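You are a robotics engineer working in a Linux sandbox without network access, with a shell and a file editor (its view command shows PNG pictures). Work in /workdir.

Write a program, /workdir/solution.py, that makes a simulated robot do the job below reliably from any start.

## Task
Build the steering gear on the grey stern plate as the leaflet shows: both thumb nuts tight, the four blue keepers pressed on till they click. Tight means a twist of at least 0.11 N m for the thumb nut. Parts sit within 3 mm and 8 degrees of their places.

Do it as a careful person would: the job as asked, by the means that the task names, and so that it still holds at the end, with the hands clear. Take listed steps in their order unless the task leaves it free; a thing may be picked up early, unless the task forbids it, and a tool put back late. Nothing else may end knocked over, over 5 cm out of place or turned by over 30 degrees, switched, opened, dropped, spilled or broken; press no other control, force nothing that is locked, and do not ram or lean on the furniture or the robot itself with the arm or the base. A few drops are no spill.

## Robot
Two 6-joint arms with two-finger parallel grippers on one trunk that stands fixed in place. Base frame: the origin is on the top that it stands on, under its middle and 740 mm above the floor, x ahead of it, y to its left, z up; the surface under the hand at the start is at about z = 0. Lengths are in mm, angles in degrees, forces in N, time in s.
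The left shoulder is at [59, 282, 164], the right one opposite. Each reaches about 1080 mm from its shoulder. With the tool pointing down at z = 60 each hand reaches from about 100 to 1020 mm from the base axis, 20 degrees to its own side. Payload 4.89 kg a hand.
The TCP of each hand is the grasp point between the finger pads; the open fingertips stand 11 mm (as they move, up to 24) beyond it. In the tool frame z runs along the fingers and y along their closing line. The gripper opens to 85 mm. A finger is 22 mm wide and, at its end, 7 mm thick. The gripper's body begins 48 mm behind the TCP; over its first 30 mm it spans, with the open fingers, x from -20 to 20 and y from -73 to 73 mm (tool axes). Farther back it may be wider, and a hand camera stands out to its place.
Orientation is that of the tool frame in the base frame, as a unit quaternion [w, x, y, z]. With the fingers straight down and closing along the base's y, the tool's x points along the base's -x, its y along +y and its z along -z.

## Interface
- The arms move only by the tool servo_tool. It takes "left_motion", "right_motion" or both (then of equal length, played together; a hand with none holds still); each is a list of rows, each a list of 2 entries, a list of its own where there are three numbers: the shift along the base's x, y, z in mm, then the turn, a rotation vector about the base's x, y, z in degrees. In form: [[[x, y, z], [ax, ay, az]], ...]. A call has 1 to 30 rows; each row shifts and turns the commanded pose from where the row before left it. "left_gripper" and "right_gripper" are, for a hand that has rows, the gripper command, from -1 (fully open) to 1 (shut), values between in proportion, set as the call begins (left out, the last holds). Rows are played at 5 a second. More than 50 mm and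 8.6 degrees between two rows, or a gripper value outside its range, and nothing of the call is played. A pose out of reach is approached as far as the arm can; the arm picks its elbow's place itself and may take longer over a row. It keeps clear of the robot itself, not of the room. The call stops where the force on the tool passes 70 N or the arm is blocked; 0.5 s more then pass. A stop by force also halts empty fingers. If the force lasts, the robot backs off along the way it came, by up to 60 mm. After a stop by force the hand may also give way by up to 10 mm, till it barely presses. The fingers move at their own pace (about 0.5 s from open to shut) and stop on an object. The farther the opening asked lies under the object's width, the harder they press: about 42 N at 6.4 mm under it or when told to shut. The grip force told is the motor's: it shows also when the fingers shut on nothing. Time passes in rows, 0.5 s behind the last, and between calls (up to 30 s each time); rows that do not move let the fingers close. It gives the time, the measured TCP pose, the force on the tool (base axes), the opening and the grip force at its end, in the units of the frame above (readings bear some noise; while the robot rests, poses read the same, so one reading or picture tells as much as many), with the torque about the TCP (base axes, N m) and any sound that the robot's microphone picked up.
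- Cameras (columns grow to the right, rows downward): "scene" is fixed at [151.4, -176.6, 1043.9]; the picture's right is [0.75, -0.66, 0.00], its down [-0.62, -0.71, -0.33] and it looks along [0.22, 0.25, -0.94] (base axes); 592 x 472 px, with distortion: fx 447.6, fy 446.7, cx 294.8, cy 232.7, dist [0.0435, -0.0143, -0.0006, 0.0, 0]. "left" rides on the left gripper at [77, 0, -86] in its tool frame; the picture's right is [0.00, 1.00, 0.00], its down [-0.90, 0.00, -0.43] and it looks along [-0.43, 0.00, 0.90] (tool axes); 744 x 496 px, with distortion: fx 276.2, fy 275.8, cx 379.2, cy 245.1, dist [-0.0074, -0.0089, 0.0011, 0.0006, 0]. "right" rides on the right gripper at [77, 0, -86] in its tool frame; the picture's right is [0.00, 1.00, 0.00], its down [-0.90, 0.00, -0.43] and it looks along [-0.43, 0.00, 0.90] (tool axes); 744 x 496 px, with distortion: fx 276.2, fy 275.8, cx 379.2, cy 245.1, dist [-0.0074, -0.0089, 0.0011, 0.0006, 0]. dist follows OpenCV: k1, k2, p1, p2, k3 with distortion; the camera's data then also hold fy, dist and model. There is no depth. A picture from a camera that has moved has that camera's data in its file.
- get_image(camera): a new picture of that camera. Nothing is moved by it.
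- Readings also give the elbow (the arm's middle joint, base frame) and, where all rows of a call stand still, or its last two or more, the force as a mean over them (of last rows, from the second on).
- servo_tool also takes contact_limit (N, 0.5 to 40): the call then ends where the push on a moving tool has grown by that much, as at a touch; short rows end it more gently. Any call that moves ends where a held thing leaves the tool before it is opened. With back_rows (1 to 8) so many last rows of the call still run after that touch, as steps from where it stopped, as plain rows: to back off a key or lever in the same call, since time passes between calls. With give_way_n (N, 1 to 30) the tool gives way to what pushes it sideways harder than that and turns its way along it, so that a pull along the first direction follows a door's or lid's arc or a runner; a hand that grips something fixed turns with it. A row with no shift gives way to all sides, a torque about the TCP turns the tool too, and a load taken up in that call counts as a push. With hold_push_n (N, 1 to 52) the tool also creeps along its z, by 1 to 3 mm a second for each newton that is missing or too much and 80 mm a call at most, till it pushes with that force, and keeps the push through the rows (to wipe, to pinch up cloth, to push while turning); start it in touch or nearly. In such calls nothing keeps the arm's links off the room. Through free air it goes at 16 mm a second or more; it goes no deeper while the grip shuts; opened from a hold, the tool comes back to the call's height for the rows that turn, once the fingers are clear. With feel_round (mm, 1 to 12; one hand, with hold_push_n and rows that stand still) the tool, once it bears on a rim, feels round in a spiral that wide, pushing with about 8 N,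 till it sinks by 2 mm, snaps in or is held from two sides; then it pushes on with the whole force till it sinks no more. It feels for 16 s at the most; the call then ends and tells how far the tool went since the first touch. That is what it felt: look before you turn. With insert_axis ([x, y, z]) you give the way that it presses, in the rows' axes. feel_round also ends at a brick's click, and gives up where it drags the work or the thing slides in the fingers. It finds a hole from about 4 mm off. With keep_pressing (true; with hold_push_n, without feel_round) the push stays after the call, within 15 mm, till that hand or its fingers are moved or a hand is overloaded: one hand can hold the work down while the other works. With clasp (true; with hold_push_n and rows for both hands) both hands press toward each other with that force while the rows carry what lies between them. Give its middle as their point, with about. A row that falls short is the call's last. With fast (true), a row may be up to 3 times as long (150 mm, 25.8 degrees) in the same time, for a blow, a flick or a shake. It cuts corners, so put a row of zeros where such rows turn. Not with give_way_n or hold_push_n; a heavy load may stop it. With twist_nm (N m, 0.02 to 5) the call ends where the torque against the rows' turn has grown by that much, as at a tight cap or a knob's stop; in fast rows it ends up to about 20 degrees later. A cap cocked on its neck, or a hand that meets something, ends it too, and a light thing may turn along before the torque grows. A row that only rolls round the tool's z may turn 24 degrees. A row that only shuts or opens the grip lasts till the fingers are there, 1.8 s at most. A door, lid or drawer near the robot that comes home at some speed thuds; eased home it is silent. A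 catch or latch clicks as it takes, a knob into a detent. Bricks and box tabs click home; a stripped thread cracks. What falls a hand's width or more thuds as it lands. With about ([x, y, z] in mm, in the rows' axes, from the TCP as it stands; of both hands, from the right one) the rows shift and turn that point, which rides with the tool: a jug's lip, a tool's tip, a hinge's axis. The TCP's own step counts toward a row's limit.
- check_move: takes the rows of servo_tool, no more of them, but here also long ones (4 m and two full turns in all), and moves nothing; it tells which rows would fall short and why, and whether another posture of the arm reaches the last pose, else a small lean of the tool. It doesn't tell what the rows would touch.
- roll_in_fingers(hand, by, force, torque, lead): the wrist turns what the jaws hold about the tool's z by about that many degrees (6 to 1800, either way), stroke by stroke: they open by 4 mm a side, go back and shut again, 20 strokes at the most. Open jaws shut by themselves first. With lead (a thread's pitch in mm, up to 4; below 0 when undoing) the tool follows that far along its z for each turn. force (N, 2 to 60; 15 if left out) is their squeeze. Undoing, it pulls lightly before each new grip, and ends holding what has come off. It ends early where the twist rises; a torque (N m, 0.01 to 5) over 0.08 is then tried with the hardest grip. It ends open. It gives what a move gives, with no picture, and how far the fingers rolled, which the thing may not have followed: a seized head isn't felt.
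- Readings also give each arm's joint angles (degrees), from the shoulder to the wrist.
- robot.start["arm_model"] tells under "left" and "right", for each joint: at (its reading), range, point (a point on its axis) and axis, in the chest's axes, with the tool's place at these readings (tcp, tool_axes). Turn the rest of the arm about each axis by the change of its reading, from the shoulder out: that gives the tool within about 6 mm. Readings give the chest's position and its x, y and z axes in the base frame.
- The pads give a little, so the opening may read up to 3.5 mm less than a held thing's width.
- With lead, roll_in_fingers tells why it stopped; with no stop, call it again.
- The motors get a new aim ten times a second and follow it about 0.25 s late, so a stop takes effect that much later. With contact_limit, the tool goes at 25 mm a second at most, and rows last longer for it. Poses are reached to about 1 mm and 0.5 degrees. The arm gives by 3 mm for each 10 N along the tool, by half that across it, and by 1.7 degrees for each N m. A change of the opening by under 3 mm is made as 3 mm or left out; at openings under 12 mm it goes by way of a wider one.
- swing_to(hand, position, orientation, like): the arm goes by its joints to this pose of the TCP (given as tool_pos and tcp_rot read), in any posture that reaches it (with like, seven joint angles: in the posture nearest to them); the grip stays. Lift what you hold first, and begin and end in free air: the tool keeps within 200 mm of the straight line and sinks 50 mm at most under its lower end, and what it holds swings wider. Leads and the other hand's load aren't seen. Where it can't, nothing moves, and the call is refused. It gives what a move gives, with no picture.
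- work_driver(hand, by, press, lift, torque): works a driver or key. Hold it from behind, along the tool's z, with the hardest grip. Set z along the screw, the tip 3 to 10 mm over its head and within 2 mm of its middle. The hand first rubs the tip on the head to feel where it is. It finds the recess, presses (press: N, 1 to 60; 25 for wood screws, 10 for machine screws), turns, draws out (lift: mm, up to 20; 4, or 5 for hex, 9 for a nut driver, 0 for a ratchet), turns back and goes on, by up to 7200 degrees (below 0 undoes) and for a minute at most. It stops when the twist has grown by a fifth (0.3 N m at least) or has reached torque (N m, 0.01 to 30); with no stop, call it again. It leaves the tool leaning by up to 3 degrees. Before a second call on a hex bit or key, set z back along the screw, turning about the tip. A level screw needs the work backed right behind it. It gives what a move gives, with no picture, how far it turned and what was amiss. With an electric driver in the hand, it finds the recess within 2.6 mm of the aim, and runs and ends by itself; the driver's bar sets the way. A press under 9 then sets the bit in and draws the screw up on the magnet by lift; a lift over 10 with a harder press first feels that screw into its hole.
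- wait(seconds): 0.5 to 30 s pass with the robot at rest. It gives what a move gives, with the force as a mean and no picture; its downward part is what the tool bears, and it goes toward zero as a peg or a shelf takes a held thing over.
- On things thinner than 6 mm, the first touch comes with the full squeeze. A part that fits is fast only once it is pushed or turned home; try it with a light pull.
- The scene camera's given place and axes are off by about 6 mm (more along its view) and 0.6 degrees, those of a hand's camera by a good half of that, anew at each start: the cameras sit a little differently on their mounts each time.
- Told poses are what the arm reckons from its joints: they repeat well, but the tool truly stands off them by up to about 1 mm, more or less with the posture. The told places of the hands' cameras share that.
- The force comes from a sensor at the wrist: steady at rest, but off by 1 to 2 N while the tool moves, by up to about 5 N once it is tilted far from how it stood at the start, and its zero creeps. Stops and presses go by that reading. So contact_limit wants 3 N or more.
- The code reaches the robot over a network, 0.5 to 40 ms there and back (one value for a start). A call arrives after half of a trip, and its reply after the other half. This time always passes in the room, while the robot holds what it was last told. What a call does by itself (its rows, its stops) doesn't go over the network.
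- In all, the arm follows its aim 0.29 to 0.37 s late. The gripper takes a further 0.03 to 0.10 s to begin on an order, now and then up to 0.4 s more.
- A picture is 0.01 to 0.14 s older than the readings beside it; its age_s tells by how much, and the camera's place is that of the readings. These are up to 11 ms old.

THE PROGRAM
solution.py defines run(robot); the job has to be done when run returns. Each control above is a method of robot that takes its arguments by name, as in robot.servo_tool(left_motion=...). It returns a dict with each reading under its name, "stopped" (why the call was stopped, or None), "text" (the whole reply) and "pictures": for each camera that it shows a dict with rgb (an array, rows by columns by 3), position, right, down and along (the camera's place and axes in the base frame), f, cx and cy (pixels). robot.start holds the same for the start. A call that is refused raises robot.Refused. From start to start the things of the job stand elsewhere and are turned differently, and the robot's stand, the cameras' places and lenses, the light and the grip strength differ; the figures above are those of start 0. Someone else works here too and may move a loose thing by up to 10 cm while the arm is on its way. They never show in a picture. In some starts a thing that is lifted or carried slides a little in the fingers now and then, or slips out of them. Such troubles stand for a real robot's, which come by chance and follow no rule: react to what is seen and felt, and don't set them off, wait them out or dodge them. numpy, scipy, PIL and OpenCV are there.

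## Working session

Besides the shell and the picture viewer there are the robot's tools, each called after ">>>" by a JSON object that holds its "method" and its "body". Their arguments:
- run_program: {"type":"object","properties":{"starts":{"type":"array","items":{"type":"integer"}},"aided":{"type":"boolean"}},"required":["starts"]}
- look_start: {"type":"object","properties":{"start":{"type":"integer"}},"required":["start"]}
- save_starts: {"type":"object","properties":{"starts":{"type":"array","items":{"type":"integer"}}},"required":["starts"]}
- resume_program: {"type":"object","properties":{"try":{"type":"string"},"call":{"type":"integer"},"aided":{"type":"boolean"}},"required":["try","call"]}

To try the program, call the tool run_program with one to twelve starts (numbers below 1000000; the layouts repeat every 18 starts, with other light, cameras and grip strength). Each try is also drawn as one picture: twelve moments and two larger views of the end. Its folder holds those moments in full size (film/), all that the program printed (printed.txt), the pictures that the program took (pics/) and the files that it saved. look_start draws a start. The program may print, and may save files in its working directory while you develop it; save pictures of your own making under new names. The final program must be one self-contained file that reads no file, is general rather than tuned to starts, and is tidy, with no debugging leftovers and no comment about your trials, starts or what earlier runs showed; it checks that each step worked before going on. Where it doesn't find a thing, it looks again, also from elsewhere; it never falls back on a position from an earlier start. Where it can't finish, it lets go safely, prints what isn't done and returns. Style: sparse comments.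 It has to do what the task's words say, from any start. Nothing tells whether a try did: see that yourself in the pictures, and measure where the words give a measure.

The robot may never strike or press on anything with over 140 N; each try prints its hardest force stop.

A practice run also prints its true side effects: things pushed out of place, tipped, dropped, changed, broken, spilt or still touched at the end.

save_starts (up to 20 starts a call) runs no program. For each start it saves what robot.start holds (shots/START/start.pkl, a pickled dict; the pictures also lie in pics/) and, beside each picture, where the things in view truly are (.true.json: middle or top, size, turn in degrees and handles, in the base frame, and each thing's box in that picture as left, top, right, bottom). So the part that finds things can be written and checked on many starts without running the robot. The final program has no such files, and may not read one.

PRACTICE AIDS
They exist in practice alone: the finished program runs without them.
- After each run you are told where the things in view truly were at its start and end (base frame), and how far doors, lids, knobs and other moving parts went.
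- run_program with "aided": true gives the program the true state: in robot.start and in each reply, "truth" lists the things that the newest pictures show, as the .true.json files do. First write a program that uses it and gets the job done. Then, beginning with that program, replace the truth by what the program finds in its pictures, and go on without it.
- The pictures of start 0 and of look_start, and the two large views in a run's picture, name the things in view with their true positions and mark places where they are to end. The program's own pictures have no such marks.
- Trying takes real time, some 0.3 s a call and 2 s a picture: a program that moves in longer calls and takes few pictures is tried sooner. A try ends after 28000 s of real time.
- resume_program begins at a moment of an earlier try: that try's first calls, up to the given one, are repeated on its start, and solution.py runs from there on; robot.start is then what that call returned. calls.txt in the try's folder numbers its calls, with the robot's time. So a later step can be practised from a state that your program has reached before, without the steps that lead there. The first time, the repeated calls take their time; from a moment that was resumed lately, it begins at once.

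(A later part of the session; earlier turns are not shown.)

```bash
cd /workdir && cat src/f_cell.py src/g_find.py
```

```text
# ---------------------------------------------------------------- moving about

OPEN = 85.2
LINK_BALLS = 36


def block(x0, x1, y0, y1, top, frame=Pose()):
    return Body(Shape([(x0, x1, y0, y1, 0, top)], step=100), frame, "zone")


def viewpoint(target, azimuth, slant, distance, roll=0.0, squint=14.0):
    """The tool pose whose camera sees a target from a compass direction, slant off the vertical."""
    frame = rot(Z, azimuth - 180) @ rot(Y, -slant)
    R = frame @ rot(Z, roll) @ rot(Y, squint) @ DOWN
    return Pose(np.asarray(target) + distance * frame[:, 2] - R @ CAMERA.p, R)


def backed(pose, distance):
    return pose.shifted(-distance * pose.R[:, 2])


class Cell:
    """Both arms, what stands round them, and moves that keep clear of it."""

    def __init__(self, robot):
        self.arms = [Arm(robot, side) for side in SIDES]
        self.fixtures, self.parts = [Body(TRUNK, Pose(), "trunk")], []
        mast = Body(Shape([], [(0, 0, 35, -100, 1000)], step=20), Pose((0, 0, 110), rot(Y, -18.5)), "zone")
        self.zones = [mast, block(-400, 260, -300, 300, 300, Pose((0, 0, 850)))]
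        self.floor = 285.0
        self.random = np.random.default_rng(0)

    def other(self, arm):
        return self.arms[arm is self.arms[0]]

    def things(self, *but):
        """All that is known to stand on the table."""
        held = [arm.held for arm in self.arms]
        return [body for body in self.fixtures + self.parts if body not in but and body not in held]

    def now(self, arm):
        q = arm.joints(arm.aim, strict=False)
        if q is None:
            raise Trouble(f"the {arm.side} arm stands at the end of its reach")
        return q

    def room(self, arm, joints, gap=None, hand=True, alone=False, low=False):
        """The arm's least clearance at each set of joint angles.

        Without hand, the fingers may be near things; if alone, the other arm is left out; if low, the floor is.
        """
        balls = np.array([arm.balls(q, gap) for q in joints])
        own = np.linalg.norm(balls[:, :13, None, :3] - balls[:, None, LINK_BALLS - 5:, :3], axis=3)
        own = (own - balls[:, :13, None, 3] - balls[:, None, LINK_BALLS - 5:, 3]).min((1, 2))
        balls = balls[:, 3:]
        centres, radii = balls[..., :3].reshape(-1, 3), balls[..., 3]
        room = balls[..., 2].copy()
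        room[:, LINK_BALLS - 3:] -= 0 if low else self.floor
        for body in self.things():
            room = np.minimum(room, body.distance(centres, 110).reshape(room.shape))
        if not hand:
            room[:, LINK_BALLS - 3:] = np.inf
        for body in self.zones:
            room = np.minimum(room, body.distance(centres, 110).reshape(room.shape))
        other = self.other(arm)
        theirs = np.vstack([other.balls(q) for q in [self.now(other)] + other.booked])[:3 if alone else None]
        room = np.minimum(room, (cdist(centres, theirs[:, :3]) - theirs[:, 3]).min(1).reshape(room.shape))
        return np.minimum((room - radii).min(1), own)

    def clear(self, arm, pose, margin=8.0, **options):
        q = arm.joints(pose)
        return q is not None and self.room(arm, [q], **options)[0] > margin

    def ascent(self, arm, pose, level):
        """Poses that rise from a pose to a level: straight up, or else drifting aside from some height on."""
        height = max(level - pose.p[2], 0)
        rises = np.linspace(0, height, int(np.ceil(height / 25)) + 1)
        drifts = [(begin, rot(Z, yaw) @ X) for begin in (50, 20) if begin < height for yaw in range(0, 360, 45)]
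        for begin, drift in [(height, X)] + drifts:
            poses = [pose.shifted(Z * rise + 1.3 * drift * max(0, rise - begin)) for rise in rises]
            joints = [arm.joints(pose, strict=False) for pose in poses]
            if all(q is not None for q in joints):
                room = self.room(arm, joints, hand=False)
                aside = [q for q, rise in zip(joints, rises) if rise > begin]
                if room.min() > min(6.0, room[0] - 1) and (not aside or self.room(arm, aside, low=True).min() > 9):
                    return poses
        return None

    def routes(self, arm, goal):
        """Ways to a pose, shortest first: up, across by the joints, down."""
        def across(*stops):
            joints = np.vstack([np.linspace(a, b, 2 + int(np.abs((b - a) / (3, 3, 3, 5, 6, 8)).max()))[1:]
                                for a, b in zip(stops, stops[1:])])
            if min(self.room(arm, joints[::4]).min(), self.room(arm, stops).min()) > 9 < self.room(arm, joints).min():
                return [arm.forward(q)[0] for q in joints]

        ends = []
        for level in (0, 70, 105, 140, 180, 230, 320, 400):
            up = self.ascent(arm, arm.aim, level)
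            down = up and self.ascent(arm, goal, level)
            if down and (len(up) + len(down) > 2 or not level):
                ends.append((up[1:], arm.joints(up[-1], strict=False), arm.joints(down[-1], strict=False), down[-2::-1]))
                middle = across(*ends[-1][1:3])
                if middle:
                    yield up[1:] + middle + down[-2::-1]
        ends = [end for end in ends if self.room(arm, end[1:3]).min() > 9]
        for attempt in range(150 if ends else 0):
            up, a, b, down = ends[self.random.integers(len(ends))]
            vias = [a + (b - a) * share + self.random.normal((0, -12, -12, -10, 0, 0), (25, 20, 20, 25, 15, 20))
                    for share in np.sort(self.random.random(1 + attempt % 2))]
            middle = across(a, *np.clip(vias, *arm.limits.T), b)
            if middle:
                yield up + middle + down

    def travel(self, arm, goal, shoo=True):
        """Takes the tool to a pose; the other arm makes way if it has to."""
        if max(arm.aim.gap_to(goal)) < 0.01:
            return
        for route in itertools.islice(self.routes(arm, goal), 6):
            if arm.allowed(route):
                return arm.follow(thinned(arm.aim, route))
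        if not shoo:
            raise Trouble(f"the {arm.side} arm finds no way")
        self.make_way(arm, [goal])
        self.travel(arm, goal, shoo=False)

    def make_way(self, arm, poses, wanted=60.0):
        """Parks the other arm well away from where this one is and from these poses of it."""
        other = self.other(arm)
        joints = [q for q in (arm.joints(pose, strict=False) for pose in poses) if q is not None]
        joints += [q + (self.now(arm) - q) * share for q in joints[:1] for share in (0.25, 0.5, 0.75, 1)]
        swept = np.vstack([arm.balls(q)[3:] for q in joints])

        def apart(q):
            balls = other.balls(q)[3:]
            return (cdist(balls[:, :3], swept[:, :3]) - balls[:, 3:] - swept[:, 3]).min()

        here = self.now(other)
        places = [np.array([q1, q2, q3, q2 + q3 + lift, 90, here[5] * 0.5]) for q1 in range(-160, 101, 20)
                  for q2, q3, lift in ((-10, 100, 0), (-35, 115, 30), (-10, 70, 60), (-40, 80, 70))]
        places = [q for q, room in zip(places, self.room(other, places, alone=True)) if room > 30]
        merit = [min(apart(q), wanted) - 0.05 * np.abs(q - here)[:4].sum() for q in places]
        for i in np.argsort(merit)[::-1][:8]:
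            if merit[i] <= min(apart(here), wanted):
                return
            try:
                return self.travel(other, other.forward(places[i])[0], shoo=False)
            except Trouble:
                continue

    def look(self, arm):
        """A picture from the arm's camera, taken at rest."""
        other = self.other(arm)
        other.read(arm.rest())
        picture = arm.robot.get_image(camera=arm.side)["pictures"][arm.side]
        balls = np.vstack([arm.forward(self.now(arm))[1][:LINK_BALLS - 12], other.forward(self.now(other))[1]])
        return View(picture, arm.mount, arm.bodies()[:2] + other.bodies(), balls)

    def look_from(self, choices, shoo=True):
        """A list with a picture from the first of these (arm, pose) that can be reached, if any can."""
        tries = 0
        for arm, pose in choices:
            if tries < 4 and self.clear(arm, pose, 10, alone=shoo):
                tries += 1
                try:
                    self.travel(arm, pose, shoo)
                except Trouble:
                    continue
                return [self.look(arm)]
        return []


def thinned(start, route):
    """The route with only as many poses as the rows need."""
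    kept, skipped = [start], []
    for pose, after in zip(route, route[1:]):
        skipped.append(pose.p)
        distance, turn = kept[-1].gap_to(after)
        line = unit(after.p - kept[-1].p + 1e-9)
        if distance > 47 or turn > 8.2 or np.linalg.norm(np.cross(skipped - kept[-1].p, line), axis=1).max() > 1:
            kept.append(pose)
            skipped = []
    return kept[1:] + route[-1:]


# ---------------------------------------------------------------- finding the fixtures

def greenness(rgb):
    rgb = np.asarray(rgb, np.float32)
    return (rgb[..., 1] - (rgb[..., 0] + rgb[..., 2]) / 2) / (rgb.sum(-1) + 30)


def sample(image, uv):
    uv = np.clip(np.round(uv).astype(int), 0, np.array(image.shape[1::-1]) - 1)
    return image[uv[..., 1], uv[..., 0]]


def mean_map(views, images, points):
    """The mean over the views of what their images hold at points; 0 where none shows them."""
    total, count = np.zeros(len(points)), np.zeros(len(points))
    for (view, image), i in itertools.product(zip(views, images), range(0, len(points), 10000)):
        some = slice(i, i + 10000)
        seen = view.shows(points[some])
        total[some] += seen * sample(image, view.project(points[some]))
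        count[some] += seen
    return total / np.maximum(count, 1)


def guess_plate(views):
    """The plate's pose, from the grey patches that it and its stands make on the green mat."""
    cell, half = 4.0, 68
    grid = np.stack(np.meshgrid(np.arange(-150, 850, cell), np.arange(-650, 650, cell), [8.0], indexing="ij"), -1)[:, :, 0]
    grey = [np.clip((0.08 - greenness(view.smooth())) * 25, -1, 1) for view in views]
    plan = mean_map(views, grey, grid.reshape(-1, 3)).reshape(grid.shape[:2]).astype(np.float32)
    patch = np.stack(np.meshgrid(*[np.arange(-half, half + 1) * cell] * 2, [2.0], indexing="ij"), -1).reshape(-1, 3)
    found = []
    for yaw in range(0, 360, 6):
        local = patch @ rot(Z, yaw)
        apart = np.minimum(*[Body(shape, Pose()).distance(local, 30) for shape in (PLATE, STANDS)])
        pattern = np.select([apart < 0, apart < 28], [1 / np.sum(apart < 0), -1 / np.sum((apart >= 0) & (apart < 28))])
        match = cv2.matchTemplate(plan, pattern.reshape(2 * half + 1, -1).astype(np.float32), cv2.TM_CCORR)
        i, j = np.unravel_index(match.argmax(), match.shape)
        found.append((match[i, j], Pose(grid[i + half, j + half] * (1, 1, 0), rot(Z, yaw))))
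    return max(found, key=lambda pair: pair[0])[1]


def guess_leaflet(views, plate):
    """The leaflet's pose: the sloping white face beyond the plate."""
    face = np.array([(x, y, 0) for x in (6, 40, 100) for y in np.linspace(-203, 203, 15)])
    beside = np.array([(x, y, 0) for x in (6, 40, 100) for y in (-220, 220)] * 3
                      + [(-7, y, 9) for y in np.linspace(-203, 203, 15)])
    white = []
    for view in views:
        level = np.median(sample(view.smooth(), view.project(plate([(-50, y, 12) for y in range(-80, 0, 4)]))))
        white.append(np.clip(2 * view.smooth().min(2) / max(level, 60) - 1, 0, 1))

    def best(xs, ys, yaws):
        poses = [Pose((x, y, LEAFLET_FOOT), rot(Z, yaw) @ rot(Y, -LEAFLET_SLOPE)) for x in xs for y in ys for yaw in yaws]
        shade = mean_map(views, white, np.vstack([pose(np.vstack([face, beside])) for pose in poses])).reshape(len(poses), -1)
        return poses[np.argmax(shade[:, :len(face)].mean(1) - shade[:, len(face):].mean(1))]

    ahead = heading(plate.R[:, 0])
    pose = best(plate.p[0] + np.arange(120, 400, 10), plate.p[1] + np.arange(-300, 300, 15), ahead + np.arange(-12, 13, 4))
    return best(pose.p[0] + np.arange(-12, 13, 3), pose.p[1] + np.arange(-16, 17, 4), heading(pose.R[:, 0]) + np.arange(-4, 5))


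def plate_grey(views, plate):
    points = plate.pose([(x, y, 12.2) for x in range(-70, -15, 10) for y in range(-80, 81, 10)])
    return np.median(np.vstack([sample(view.smooth(), view.project(points))[view.shows(points, [plate])]
                                for view in views]), axis=0).astype(np.float32)


# ---------------------------------------------------------------- finding the parts

VOXEL = 3.0
GREY_KINDS = ("servo", "horn", "nut")
SURE = 0.66


def colour_masks(view, behind):
    """For each kind of part: the pixels that speak for it, and those that say nothing.

    behind names, for every third pixel, the known thing that would show there without the part.
    """
    def showing(*names):
        return np.kron(np.isin(behind, names), np.ones((3, 3), bool))[:view.size[1], :view.size[0]]

    def tint(low, high, least, darkest=0.12):
        return ((hue - low) % 360 < high - low) & (rich > least) & (light > darkest)

    hue, rich, light = cv2.split(cv2.cvtColor(view.smooth() / view.mount.grey, cv2.COLOR_RGB2HSV))
    masks = {"red tiller": tint(-15, 14, 0.45), "green tiller": tint(112, 143, 0.52, 0.08),
             "drag link": tint(16, 35, 0.45), "tie bar": tint(43, 64, 0.45, 0.6),
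             "keeper": tint(208, 245, 0.3, 0.25), "bush": tint(33, 46, 0.45) | tint(33, 108, 0.5) & (light < 0.9)}
    masks = {kind: (mask, showing(kind)) for kind, mask in masks.items()}
    table, grey = showing("table"), rich < 0.23
    paler, darker = np.zeros((2, *table.shape), bool)
    for name in ("plate", "stands"):
        flat = cv2.erode(showing(name).astype(np.float32), np.ones((5, 5)))
        usual = cv2.blur(light * flat, (61, 61)) / (cv2.blur(flat, (61, 61)) + 1e-6)
        paler |= (flat > 0) & (light > 1.2 * usual)
        darker |= (flat > 0) & (light < 0.7 * usual)
    warm = tint(10, 60, 0.045, 0.3) & showing("plate", "stands")
    dark = (light < 0.75) & (grey | tint(190, 260, 0, 0)) | (light < 0.1)
    masks["servo"] = dark & (table | darker), dark
    masks["horn"] = grey & (light > 0.6) & (table | paler | warm), grey & ~table
    masks["nut"] = grey & (table | paler | warm), ~table
    return masks


def ballot(view, known, kinds):
    """How far off the known things are in a view, and for each kind its pixels' votes: 0 for, 1 unsure, 2 against."""
    depth, height, which = view.depths(known)
    behind = np.array([body.name for body in known] + ["robot", "table"])[which]
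    for name, level in (("plate", 13.5), ("stands", 5.3)):
        behind[(behind == name) & (np.abs(height - level) > 1)] = "post"
    masks, votes = colour_masks(view, behind), []
    for kind in kinds:
        mask, mute = masks[kind]
        mask = mask & ~mute if kind not in GREY_KINDS else cv2.erode(mask.astype(np.uint8), np.ones((3, 3)))
        hit = cv2.dilate(mask.astype(np.uint8), np.ones((5, 5) if kind in GREY_KINDS else (3, 3))) > 0
        votes.append(np.select([hit, mute], [0, 1], 2).astype(np.uint8))
    return depth, np.array(votes)


def clouds(views, known, kinds, low, high):
    """For each kind, the points between two corners that most views show in its colour."""
    xs, ys, zs = [np.arange(a, b, VOXEL) for a, b in zip(low, high)]
    ballots = [ballot(view, known, kinds) for view in views]
    found = {kind: [] for kind in kinds}
    for slab in np.array_split(xs, 1 + len(xs) // 12):
        points = np.stack(np.meshgrid(slab, ys, zs, indexing="ij"), -1).reshape(-1, 3)
        alive = np.arange(len(points))
        yes, no = np.zeros((2, len(kinds), len(points)), np.float32)
        for view, (depth, votes) in zip(views, ballots):
            local = view.pose.local(points[alive]).astype(np.float32)
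            uv = np.round(view.pixels(local)).astype(int)
            inside = np.flatnonzero((local[:, 2] > 40) & (uv >= 0).all(1) & (uv < view.size).all(1))
            distance = np.linalg.norm(local[inside], axis=1)
            visible = distance < depth[uv[inside, 1] // 3, uv[inside, 0] // 3] + 1
            at, (u, v) = alive[inside[visible]], uv[inside[visible]].T
            weight, vote = np.minimum(1.0, 330 / distance[visible]) ** 2, votes[:, v, u]
            yes[:, at] += weight * (vote == 0)
            no[:, at] += weight * np.float32([0, 0.3, 1])[vote]
            alive = alive[(no[:, alive] < 2.5 + yes[:, alive]).any(0)]
        for kind, solid in zip(kinds, (yes > min(1.6, 0.45 * len(views))) & (no < 0.4 * yes)):
            found[kind].append(points[solid])
    return {kind: np.vstack(points) for kind, points in found.items()}


def clumps(cloud, known, margin):
    """The cloud's separate clumps outside the known things."""
    for body in known:
        cloud = cloud[body.distance(cloud, 6) > max(margin, 3 * (body.name == "leaflet"))]
    if len(cloud) < 8:
        return []
    cells = tuple(np.round((cloud - cloud.min(0)) / VOXEL).astype(int).T)
    solid = np.zeros(np.max(cells, axis=1) + 1, bool)
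    solid[cells] = True
    labels = ndimage.label(solid, np.ones((3, 3, 3)))[0][cells]
    return [cloud[labels == label] for label in np.unique(labels) if np.sum(labels == label) >= 8]


@functools.lru_cache(maxsize=None)
def coloured_core(kind):
    """Points that fill the part, without its pins and stock."""
    shape = SHAPES[kind]
    points = np.stack(np.meshgrid(*[np.arange(a + 0.7, b, 1.5) for a, b in zip(shape.low, shape.high)]), -1).reshape(-1, 3)
    thick = Shape(shape.boxes, shape.cylinders[shape.cylinders[:, 2] > 4], step=10)
    return points[thick.distance(points) < 0.8]


def long_axis(points):
    return np.linalg.eigh(np.cov(points.T))[1][:, -1]


def guesses(kind, clump, near):
    """The poses that a part may have in a clump of its colour."""
    core = coloured_core(kind)
    if kind in ROUND:
        turns = [between(Z, axis) for axis in [Z, -Z] + [rot(Z, yaw) @ (1, 0, 0.1) for yaw in range(0, 360, 30)]]
    else:
        boxy = kind in ("servo", "horn")
        axis = long_axis(clump * (1, 1, not boxy))
        own = (Y if kind == "servo" else X) if boxy else long_axis(core)
        rolls = range(0, 360, 90) if boxy else (0, 45, 90, 135) if kind in LINKS else range(0, 360, 30)
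        level = [rot(Z, heading(sign * axis)) @ between(own, (1, 0, sign * axis[2] / np.hypot(*axis[:2])))
                 if kind != "servo" else rot(Z, heading(sign * axis) - 90) for sign in (1, -1)]
        turns = [rot(axis, roll) @ R for roll in rolls for R in level[:1 if kind in LINKS else 2]]
    poses = []
    frame = rot(Z, heading(long_axis(clump)))
    for R in turns:
        turned = core @ R.T
        spans = [np.percentile(points @ frame, (2, 98), axis=0).mean(0) for points in (clump, turned)]
        body = Body(SHAPES[kind], Pose(frame @ (spans[0] - spans[1]), R))
        drop = headroom(body, near)
        poses.append(body.pose.shifted(-Z * (drop if abs(drop) < 14 else 0)))
    return poses


def headroom(body, near):
    """How far a body would fall; below zero where it is sunk in."""
    points = body.points
    drops = [points[:, 2].min()]
    for thing in near:
        lifts = np.arange(-15, 6.0)
        free = [thing.distance(points[::3] + Z * lift, 1).min() > -1.5 for lift in lifts]
        if free[-1] and not all(free):
            drops.append(-lifts[np.flatnonzero(np.logical_not(free))[-1]] - 2)
    return min(drops)


def fitness(body, views, near):
    """How well a body shows in the views where it is, and rests on something there (0 to 1)."""
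    score, count = agreement(views, body, near, slack=1.0)
    gap = min([body.points[:, 2].min()] + [body.clearance(thing) for thing in near])
    return score * min(1, count / 60) / (1 + 0.12 * max(0, abs(gap) - 2))


def best_views(views, body, others, count):
    """The views that show a body best, from directions that differ."""
    marks = body.points[::max(1, len(body.points) // 25)]
    merit = np.array([view.shows(marks, others).mean() * min(view.scale(body.middle), 2.0) for view in views])
    sights = unit([view.pose.p - body.middle for view in views])
    chosen = []
    while len(chosen) < count and merit.max(initial=0) > 0.1:
        chosen.append(views[merit.argmax()])
        merit *= np.clip(np.linalg.norm(sights - sights[merit.argmax()], axis=1) / 0.6, 0, 1)
    return chosen


def refit(body, views, near, reach, cameras=False):
    fit(views, [(body, spreads(4, 4, 4, 10, 10, 10))], others=near, reach=reach, cameras=cameras)
    return body


def settle(bodies, views, near):
    """The best of these guesses once they are fitted to the views, and its fitness."""
    def ranked(bodies):
        return sorted(((body, fitness(body, views, near)) for body in bodies), key=lambda pair: -pair[1])

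    leaders = [body for body, _ in ranked(refit(body, views, near, 6) for body in bodies)[:3]]
    best = leaders[0]
    leaders += [Body(best.shape, best.pose.shifted(4 * way), best.name) for way in np.vstack([best.pose.R.T, -best.pose.R.T])]
    return ranked(refit(body, views, near, 4) for body in leaders)[0]


def identify(kind, clump, views, known):
    """The part that fits a clump best, and how surely it is one (0 to 1)."""
    near = [body for body in known if body.distance(clump.mean(0)[None])[0] < 110]
    bodies = [Body(SHAPES[kind], pose, kind) for pose in guesses(kind, clump, near)]
    views = best_views(views, bodies[0], near, 4)
    if len(views) < 2:
        return bodies[0], 0.0
    body, score = settle(bodies, views, near)
    return body, score * min(1.0, 1.6 * np.mean(body.distance(clump) < 6))


def find_parts(views, known, wanted, low, high):
    """The wanted parts (kind: how many) that show between two corners, each with its sureness."""
    found = []
    cloud = clouds(views, known, list(wanted), low, high)
    for kind in sorted(wanted, key=list(KIT).index):
        size = len(coloured_core(kind)) / 8 * 1.5 + 60
        for _ in range(wanted[kind]):
            things = known + [body for body, _ in found]
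            best = None, 0.45
            candidates = clumps(cloud[kind], things, 3.5 if kind in GREY_KINDS else 0)
            for clump in sorted(candidates, key=lambda clump: abs(np.log(len(clump) / size)))[:6]:
                if best[1] < SURE and 0.08 < len(clump) / size < 6:
                    best = max(best, identify(kind, clump, views, things), key=lambda pair: pair[1])
            if best[0]:
                found.append(best)
                cloud[kind] = cloud[kind][best[0].distance(cloud[kind], 8) > 5]
    return found
```

```bash
cd /workdir && cat src/h_survey.py src/i_grasp.py
```

```text
# ---------------------------------------------------------------- the survey

LEVEL = spreads(20, 20, 20, 0.15, 0.15, 5)
ABOVE_ALL = 75.0


def outward(arm):
    return 1 if arm.side == "left" else -1


class Survey(Cell):
    """Finds the plate, the leaflet and the parts, and keeps the cameras true to the plate."""

    def __init__(self, robot):
        super().__init__(robot)
        self.fitted, self.last_seen, self.views = [], [], []
        self.turns = itertools.cycle((0, 70, -70, 35, -35))

    def find_fixtures(self):
        for arm in self.arms:
            arm.glide(arm.aim.shifted(Z * max(2.0, 330 - arm.aim.p[2])), gap=OPEN)
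        overviews = []
        for attempt in range(3):
            for arm, (x, y, azimuth) in itertools.product(self.arms, ((420, 60, 180), (330, 30, 90))):
                target = (x - 70 * attempt, (y + 90 * attempt) * outward(arm), 0)
                overviews += self.look_from((arm, viewpoint(target, (azimuth + turn) * outward(arm), 20, 440))
                                            for turn in (0, -25, 25, -50))
            self.plate = Body(PLATE, guess_plate(overviews), "plate")
            for arm in self.arms:
                arm.mount.error[:] = 0
            fit(overviews, [(self.plate, spreads(20, 20, 1, 0.1, 0.1, 5))], reach=14, mounts=True)
            if agreement(overviews, self.plate, slack=1.5)[0] > 0.4:
                break
        else:
            raise Trouble("the stern plate isn't in sight")
        frame = self.plate.pose
        face = Body(LEAFLET_FACE, guess_leaflet(overviews, frame))
        fit(overviews, [(face, spreads(8, 8, 0.5, 0.1, 0.1, 2))], reach=14, cameras=False)
        stands, rack = Body(STANDS, frame, "stands"), Body(RACK, frame, "rack")
        self.fixtures += [self.plate, stands, rack, Body(LEAFLET, face.pose, "leaflet")]
        self.zones += [block(*box, frame) for box in SURROUNDS]
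        self.floor = ABOVE_ALL
        self.views = [view for arm in self.arms for view in self.calibrate(arm)]
        stands.pose = rack.pose = self.plate.pose

    def calibrate(self, arm):
        """Finds from pictures of the plate how the arm's camera sits and how far its reckoning is off."""
        views = []
        for x, azimuth, slant, distance in ((-50, 40, 18, 250), (-50, 90, 45, 235), (-30, 130, 16, 215),
                                            (-60, 180, 42, 230), (-50, 225, 16, 240)):
            target = self.plate.pose((x, 0, 25))
            views += self.look_from((arm, viewpoint(target, (azimuth + turn) * outward(arm), slant, distance + back))
                                    for back in (0, 30, 70) for turn in (0, 20, -20))
        seen = Body(PLATE, self.plate.pose, "plate")
        for reach in (16, 4):
            fit(views, [(seen, LEVEL)], reach=reach, mounts=True)
        if len(views) < 3 or agreement(views, seen)[0] < 0.5:
            raise Trouble(f"the {arm.side} camera doesn't show the plate clearly")
        if arm is self.arms[0]:
            self.plate.pose = seen.pose.shifted(-Z * seen.pose((-50, 0, 0))[2])
        shift = self.plate.pose((-50, 0, 50)) - seen.pose((-50, 0, 50))
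        arm.mount.bias += shift
        arm.aim, arm.at = arm.aim.shifted(shift), arm.at.shifted(shift)
        arm.mount.grey = plate_grey(views, self.plate)
        return views

    def sweep(self, turn):
        """Pictures of the whole work place from above."""
        views = []
        for arm in self.arms:
            rows = (20, 200) if arm.side == "left" else (-160, -350)
            for x, y in [(x, rows[0]) for x in (-210, -30, 150)] + [(x, rows[1]) for x in (150, -30, -210)]:
                target = self.plate.pose((x, y, 0))
                azimuth = (60 if x > 0 else 100) * outward(arm) + turn
                views += self.look_from((hand, viewpoint(target, azimuth + swing, slant, distance))
                                        for hand in (arm, self.other(arm)) for slant, distance in ((14, 290), (28, 340))
                                        for swing in (0, 30, -30, 60, -60, 90, -90, 130, -130, 180))
        return views

    def look_round(self, point, distance, level=10.0):
        """Pictures of a spot from four sides."""
        target = np.r_[point[:2], level]
        arms = sorted(self.arms, key=lambda arm: -outward(arm) * point[1])
        views = []
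        for azimuth in (45, 135, 225, 315):
            views += self.look_from((arm, viewpoint(target, azimuth * outward(arms[0]) + swing, slant, distance + back))
                                    for slant, back in ((30, 0), (15, 30), (25, 100)) for arm in arms
                                    for swing in (0, 25, -25))
        return views

    def missing(self):
        counts = {kind: count - sum(part.name == kind for part in self.parts) for kind, count in KIT.items()}
        return {kind: count for kind, count in counts.items() if count}

    def shown(self, part, views, least):
        """False where the views show that a part is no longer about where it was."""
        trial, others = Body(part.shape, part.pose), self.things(part)
        fit(views, [(trial, spreads(1.2, 1.2, 0.5, 1.5, 1.5, 2))], others=others, reach=5, cameras=False)
        score, count = agreement(views, trial, others, slack=1.0)
        return count <= 40 or score > least

    def gather(self, views, low, high):
        """Takes note of the parts that have gone from between two corners, or surely show there; tells doubtful ones."""
        for part in self.things(*self.fixtures, *self.fitted):
            if (part.middle > low - 30)[:2].all() and (part.middle < high + 30)[:2].all():
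                close = [view for view in views if view.scale(part.middle) > 0.7]
                if not self.shown(part, best_views(close, part, self.things(part), 4), 0.45):
                    self.parts.remove(part)
        doubtful = []
        for part, sureness in find_parts(views, self.things(), self.missing(), np.r_[low[:2], 1.5], np.r_[high[:2], 92]):
            part.views = best_views(views, part, self.things(), 4)
            (self.parts if sureness > SURE else doubtful).append(part)
        return doubtful

    def search_near(self, point, reach, distance):
        if self.missing():
            return self.gather(self.look_round(point, distance), point - reach, point + reach)
        return []

    def search(self, kind=None):
        """Looks for lost parts where they were last seen, then all over till one of a kind, or else every one, is known."""
        while self.last_seen:
            for part in self.search_near(self.last_seen.pop(), 150, 250):
                self.search_near(part.middle, 70, 200)
        for _ in range(3):
            if not self.missing() or any(part.name == kind for part in self.things(*self.fitted)):
                return
            views, self.views = self.sweep(next(self.turns)) + self.views, []
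            middle = self.plate.pose.p
            for part in self.gather(views, np.maximum(middle - (400, 520, 0), (10, -600, 0)), middle + (330, 380, 0)):
                self.search_near(part.middle, 70, 200)

    def lose(self, part):
        if part in self.parts:
            self.parts.remove(part)
            self.last_seen.append(part.middle)
        if part in self.fitted:
            self.fitted.remove(part)


# ---------------------------------------------------------------- grasps

ALL_ROUND = tuple(range(0, 360, 15))
ROUNDABOUT = [rot(Z, yaw) for yaw in ALL_ROUND]
ACROSS, ALONG, FLAT = ROUNDABOUT[::12], ROUNDABOUT[6::12], [rot(X, 90), rot(X, -90)]
# Where the pads may lie: a middle, axes whose y is the closing line, half the length and height, and the width.
HANDLES = {
    "servo": [((0, 0, 33), ALONG, 20, 12, 29.5), ((0, 0, 18), ACROSS, 14, 16, 60)],
    "nut": [((0, 0, 17), ROUNDABOUT, 0, 5, 22)],
    "bush": [((0, 0, 24), ROUNDABOUT, 0, 3.7, 19)],
    "keeper": [((0, 0, 8.6), ROUNDABOUT, 0, 4, 14)],
    "horn": [((0, 0, 8), ACROSS + ALONG, 8, 6, 16.2)],
    **{kind: [((0, 0, 8.9), ROUNDABOUT, 0, 8.9, 16), ((0, 0, -12), ALONG, 0, 8, 6), ((-x, 0, 2.2), FLAT, 20, 5.8, 4.5)]
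       for kind, x in zip(TILLERS, (24, 34))},
    **{kind: [((0, 0, 2.15), ACROSS, 28, 2.15, 9)] for kind in LINKS},
}
PLAY = 4.5
# How a part is best laid down to be gripped anew, and how else.
RESTS = {
    **{kind: ([np.eye(3)], [rot(Y, 90), rot(Y, -90)]) for kind in ("servo", *ROUND)},
    **{kind: ([np.eye(3)], []) for kind in LINKS}, **{kind: (FLAT, []) for kind in TILLERS}, "horn": ([np.eye(3)], FLAT),
}


@functools.lru_cache(maxsize=None)
def grasps(kind):
    """The ways to hold a part: the tool's axes and a width, with places for the fingertips and how well each holds."""
    table = []
    for centre, frames, half, height, width in HANDLES[kind]:
        patch = np.array([(x, 0, z) for x in np.arange(-half, half + 1, 2) for z in np.linspace(-height, height, 15)])
        for frame, lean in itertools.product(frames, range(-180, 180, 10)):
            R = frame @ rot(Y, lean) @ DOWN
            face = patch @ rot(Y, lean) @ DOWN
            x, y, z = ((SHAPES[kind].points - centre) @ R).T
            out = np.abs(y) - width / 2
            tips, holds = [], []
            for side in np.linspace(-1, 1, 11) * max(10, half - 3):
                by_tip = (out > 0.3) & (out < PLAY + 8.5) & (np.abs(x - side) < 12.2)
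                by_back = (out > 0.3) & (out < PLAY + 14.3) & (np.abs(x - side) < 9)
                deepest = np.r_[z[by_tip] - 1.2, z[by_back] + 5, face[:, 2].max() + 1, face[:, 2].min() + 22].min()
                depths = deepest - np.arange(0, 8, 0.5 if kind in LINKS else 1)
                inside = np.minimum(11 - np.abs(face[:, 0] - side), depths[:, None] - face[:, 2])
                bites = np.clip(inside / 2 + 0.25, 0, 1).sum(1) * height / 7.5 / min(half + 1, 7)
                loss = abs(side) * (0.003 if half > 10 else 0.012) + 0.3 * (width < 7)
                tips += [centre + R @ (side, 0, depth) for depth in depths[bites > 2.5]]
                holds += [1.3 * bite / (bite + 3) - loss for bite in bites[bites > 2.5]]
            if tips:
                order = np.argsort(holds)[::-1]
                table.append((R, width, np.array(tips)[order], np.array(holds)[order]))
    return table


def squared(part):
    """The part, with its frame put the way that suits its handles where its symmetry leaves a choice."""
    z = part.pose.R[:, 2]
    if part.name in LINKS and z[2] < 0:
        part.pose = part.pose @ Pose((0, 0, 4.3), rot(X, 180))
    if part.name in ROUND and abs(z[2]) < 0.97:
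        y = unit(np.cross(z, Z))
        part.pose = Pose(part.pose.p, np.array([np.cross(y, z), y, z]).T)
    return part


@functools.lru_cache(maxsize=None)
def finger_sweep(width):
    """The space that the fingers sweep as they shut on a width."""
    boxes, tip = [], tip_reach(width)
    for half, outer, end in ((11, 7.5, tip), (8, 13.5, tip - 6)):
        boxes += [(-half, half, *sorted((side * width / 2, side * (width / 2 + PLAY + outer))), tip - 38, end)
                  for side in (1, -1)]
    return Shape(boxes, step=3)


def leeway(body, things, limit):
    near = [thing for thing in things if thing.distance(body.middle[None], 0)[0] < body.shape.radius + limit]
    return min([limit, body.points[:, 2].min() + 1] + [body.clearance(thing, limit) for thing in near])


def finger_room(tool, width, things):
    return leeway(Body(finger_sweep(width), tool), things, 3.0)


def hand_room(tool, width, things):
    """The hand's least clearance at a grasp and on its way there."""
    bodies = gripper_at(tool, width + 2 * PLAY)[1:]
    for back in (30, 60, 90):
        bodies += gripper_at(backed(tool, back), width + 2 * PLAY)
    return min(leeway(body, things, 10.0) for body in bodies)


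class Plan:
    """An arm, its tool's pose in the part's frame, the width that it grips, and the part's pose to come."""

    def __init__(self, arm, tool, width, goal, score):
        self.arm, self.tool, self.width, self.goal, self.score = arm, tool, width, goal, score
        self.opening = width + 2 * PLAY


class Planner(Survey):
    """Chooses an arm and a grasp that serve both where a part lies and where it is to go."""

    def __init__(self, robot):
        super().__init__(robot)
        self.spurned, self.costs = [], {}

    def strain(self, arm, tool):
        """How awkward a tool pose and the way to it are for an arm; infinite where it can't go there."""
        joints = [arm.joints(pose) for pose in (tool, backed(tool, 90), tool.shifted(Z * 90))]
        if (any(q is None for q in joints) or self.room(arm, joints, 30, hand=False, alone=True).min() < 8
                or any(arm is tried and max(tool.gap_to(pose)) < 25 for tried, pose in self.spurned)):
            return np.inf
        q = joints[0]
        return (0.12 * (q[5] / 150) ** 2 + 0.1 * ((q[4] - 90) / 70) ** 2 + 0.1 * ((q[2] - 105) / 55) ** 4
                - 1e-4 * outward(arm) * tool.p[1] + 0.04)

    def cost(self, tool, width, things):
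        """For each arm, what speaks against a tool pose, the fingers aside."""
        key = width, tuple(np.round(tool.R.ravel(), 1)), tuple(np.round(tool.p / 8))
        if key not in self.costs:
            costs = np.array([self.strain(arm, tool) for arm in self.arms])
            room = hand_room(tool, width, things) if costs.min() < np.inf else 0
            self.costs[key] = costs + (0.3 * (1 - room / 10) ** 2 if room > 2.5 else np.inf)
        return self.costs[key]

    def plan(self, part, goal, yaws, steepest, things):
        """The best plan to bring a part to a goal, turned by one of the yaws, with the tool leaning no more than given."""
        def cramp(tool, width):
            room = finger_room(tool, width, things)
            return 0.3 * (1 - room / 3) ** 2 if room > 0.45 else np.inf

        options = []
        for R, width, tips, merits in grasps(part.name):
            fine = (steepest > 5) | (np.hypot(*tips.T[:2]) < 0.1)
            for pose, limit in ((part.pose, 62), (goal, steepest)):
                x, y, z = pose.R[2] @ R
                lean = np.degrees(np.arccos(np.clip(-z, -1, 1)))
                lowest = pose(tips)[:, 2] - 11 * abs(x) - (width / 2 + PLAY + 7.5) * abs(y)
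                fine, merits = fine & (lean <= limit) & (lowest > 0.3), merits - lean / 250 - (lean / 110) ** 2
            if fine.any():
                options.append((merits[fine], [R, width, tips[fine] - tip_reach(width) * R[:, 2]]))
        best, bar = None, -np.inf
        goals = [goal.turned(rot(Z, yaw)) for yaw in yaws]
        for merits, (R, width, places) in sorted(options, key=lambda option: -option[0][0]):
            if merits[0] < bar + 0.06:
                break
            costs = self.cost(part.pose @ Pose(places[0], R), width, things)
            if merits[0] - costs.min() <= bar:
                continue
            costs = costs + [self.cost(turned @ Pose(places[0], R), width, things) for turned in goals]
            ends = np.argsort(costs.min(1))[:4]
            for merit, place in zip(merits, places):
                tool = Pose(place, R)
                if merit - costs.min() <= bar:
                    break
                merit -= cramp(part.pose @ tool, width)
                for end in ends:
                    score = merit - costs[end].min()
                    score -= cramp(goals[end] @ tool, width) if score > bar else 0
                    if score > bar:
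                        best, bar = Plan(self.arms[costs[end].argmin()], tool, width, goals[end], score), score + 0.01
            bar += 0.002
        return best

    def free_spots(self, part):
        """Places on the mat with room all round, the best first."""
        spots = np.array([(x, y, 0.0) for x in range(220, 520, 15) for y in range(-300, 300, 15)])
        spots = spots[np.abs(self.plate.pose.local(spots)[:, 1] + 80) < 300]
        room = np.min([thing.distance(spots + Z * 8) for thing in self.things(part) + self.zones], axis=0)
        merit = np.minimum(room, 55 + part.shape.radius) - 0.03 * np.linalg.norm(spots - self.plate.pose.p, axis=1)
        for _ in range(3):
            spot = spots[merit.argmax()]
            yield spot
            merit[np.linalg.norm(spots - spot, axis=1) < 120] = -np.inf

    def plan_stopover(self, part, onward):
        """A plan to lay a part down where onward(part) gives a plan, or else from where it can be stood upright."""
        things = self.things(part)
        best, others = RESTS[part.name]

        def laying(body, R, spot, yaws):
            return self.plan(body, resting(part.shape, R, spot).shifted(Z * 3), yaws, 55, things)

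        for rests in (best, others):
            for spot, R in itertools.product(self.free_spots(part), rests):
                anyhow = laying(part, R, spot, ALL_ROUND[::2])
                if anyhow and rests is best and part.name in ROUND:
                    return anyhow
                plans = []
                for turned in [turn @ R for turn in ROUNDABOUT[::2]] if anyhow else ():
                    lain = squared(Body(part.shape, resting(part.shape, turned, spot), part.name))
                    first = laying(part, turned, spot, (0,))
                    second = first and (onward(lain) if rests is best else laying(lain, best[0], spot, ALL_ROUND[::2]))
                    if second:
                        plans.append((first.score + 2 * second.score, first))
                if plans:
                    return max(plans, key=lambda pair: pair[0])[1]
        return None


def resting(shape, R, spot):
    """The pose of a shape that lies on the table, turned like this, with its middle over a spot."""
    return Pose(spot - R @ shape.middle * (1, 1, 0) - Z * (shape.points @ R[2]).min(), R)
```

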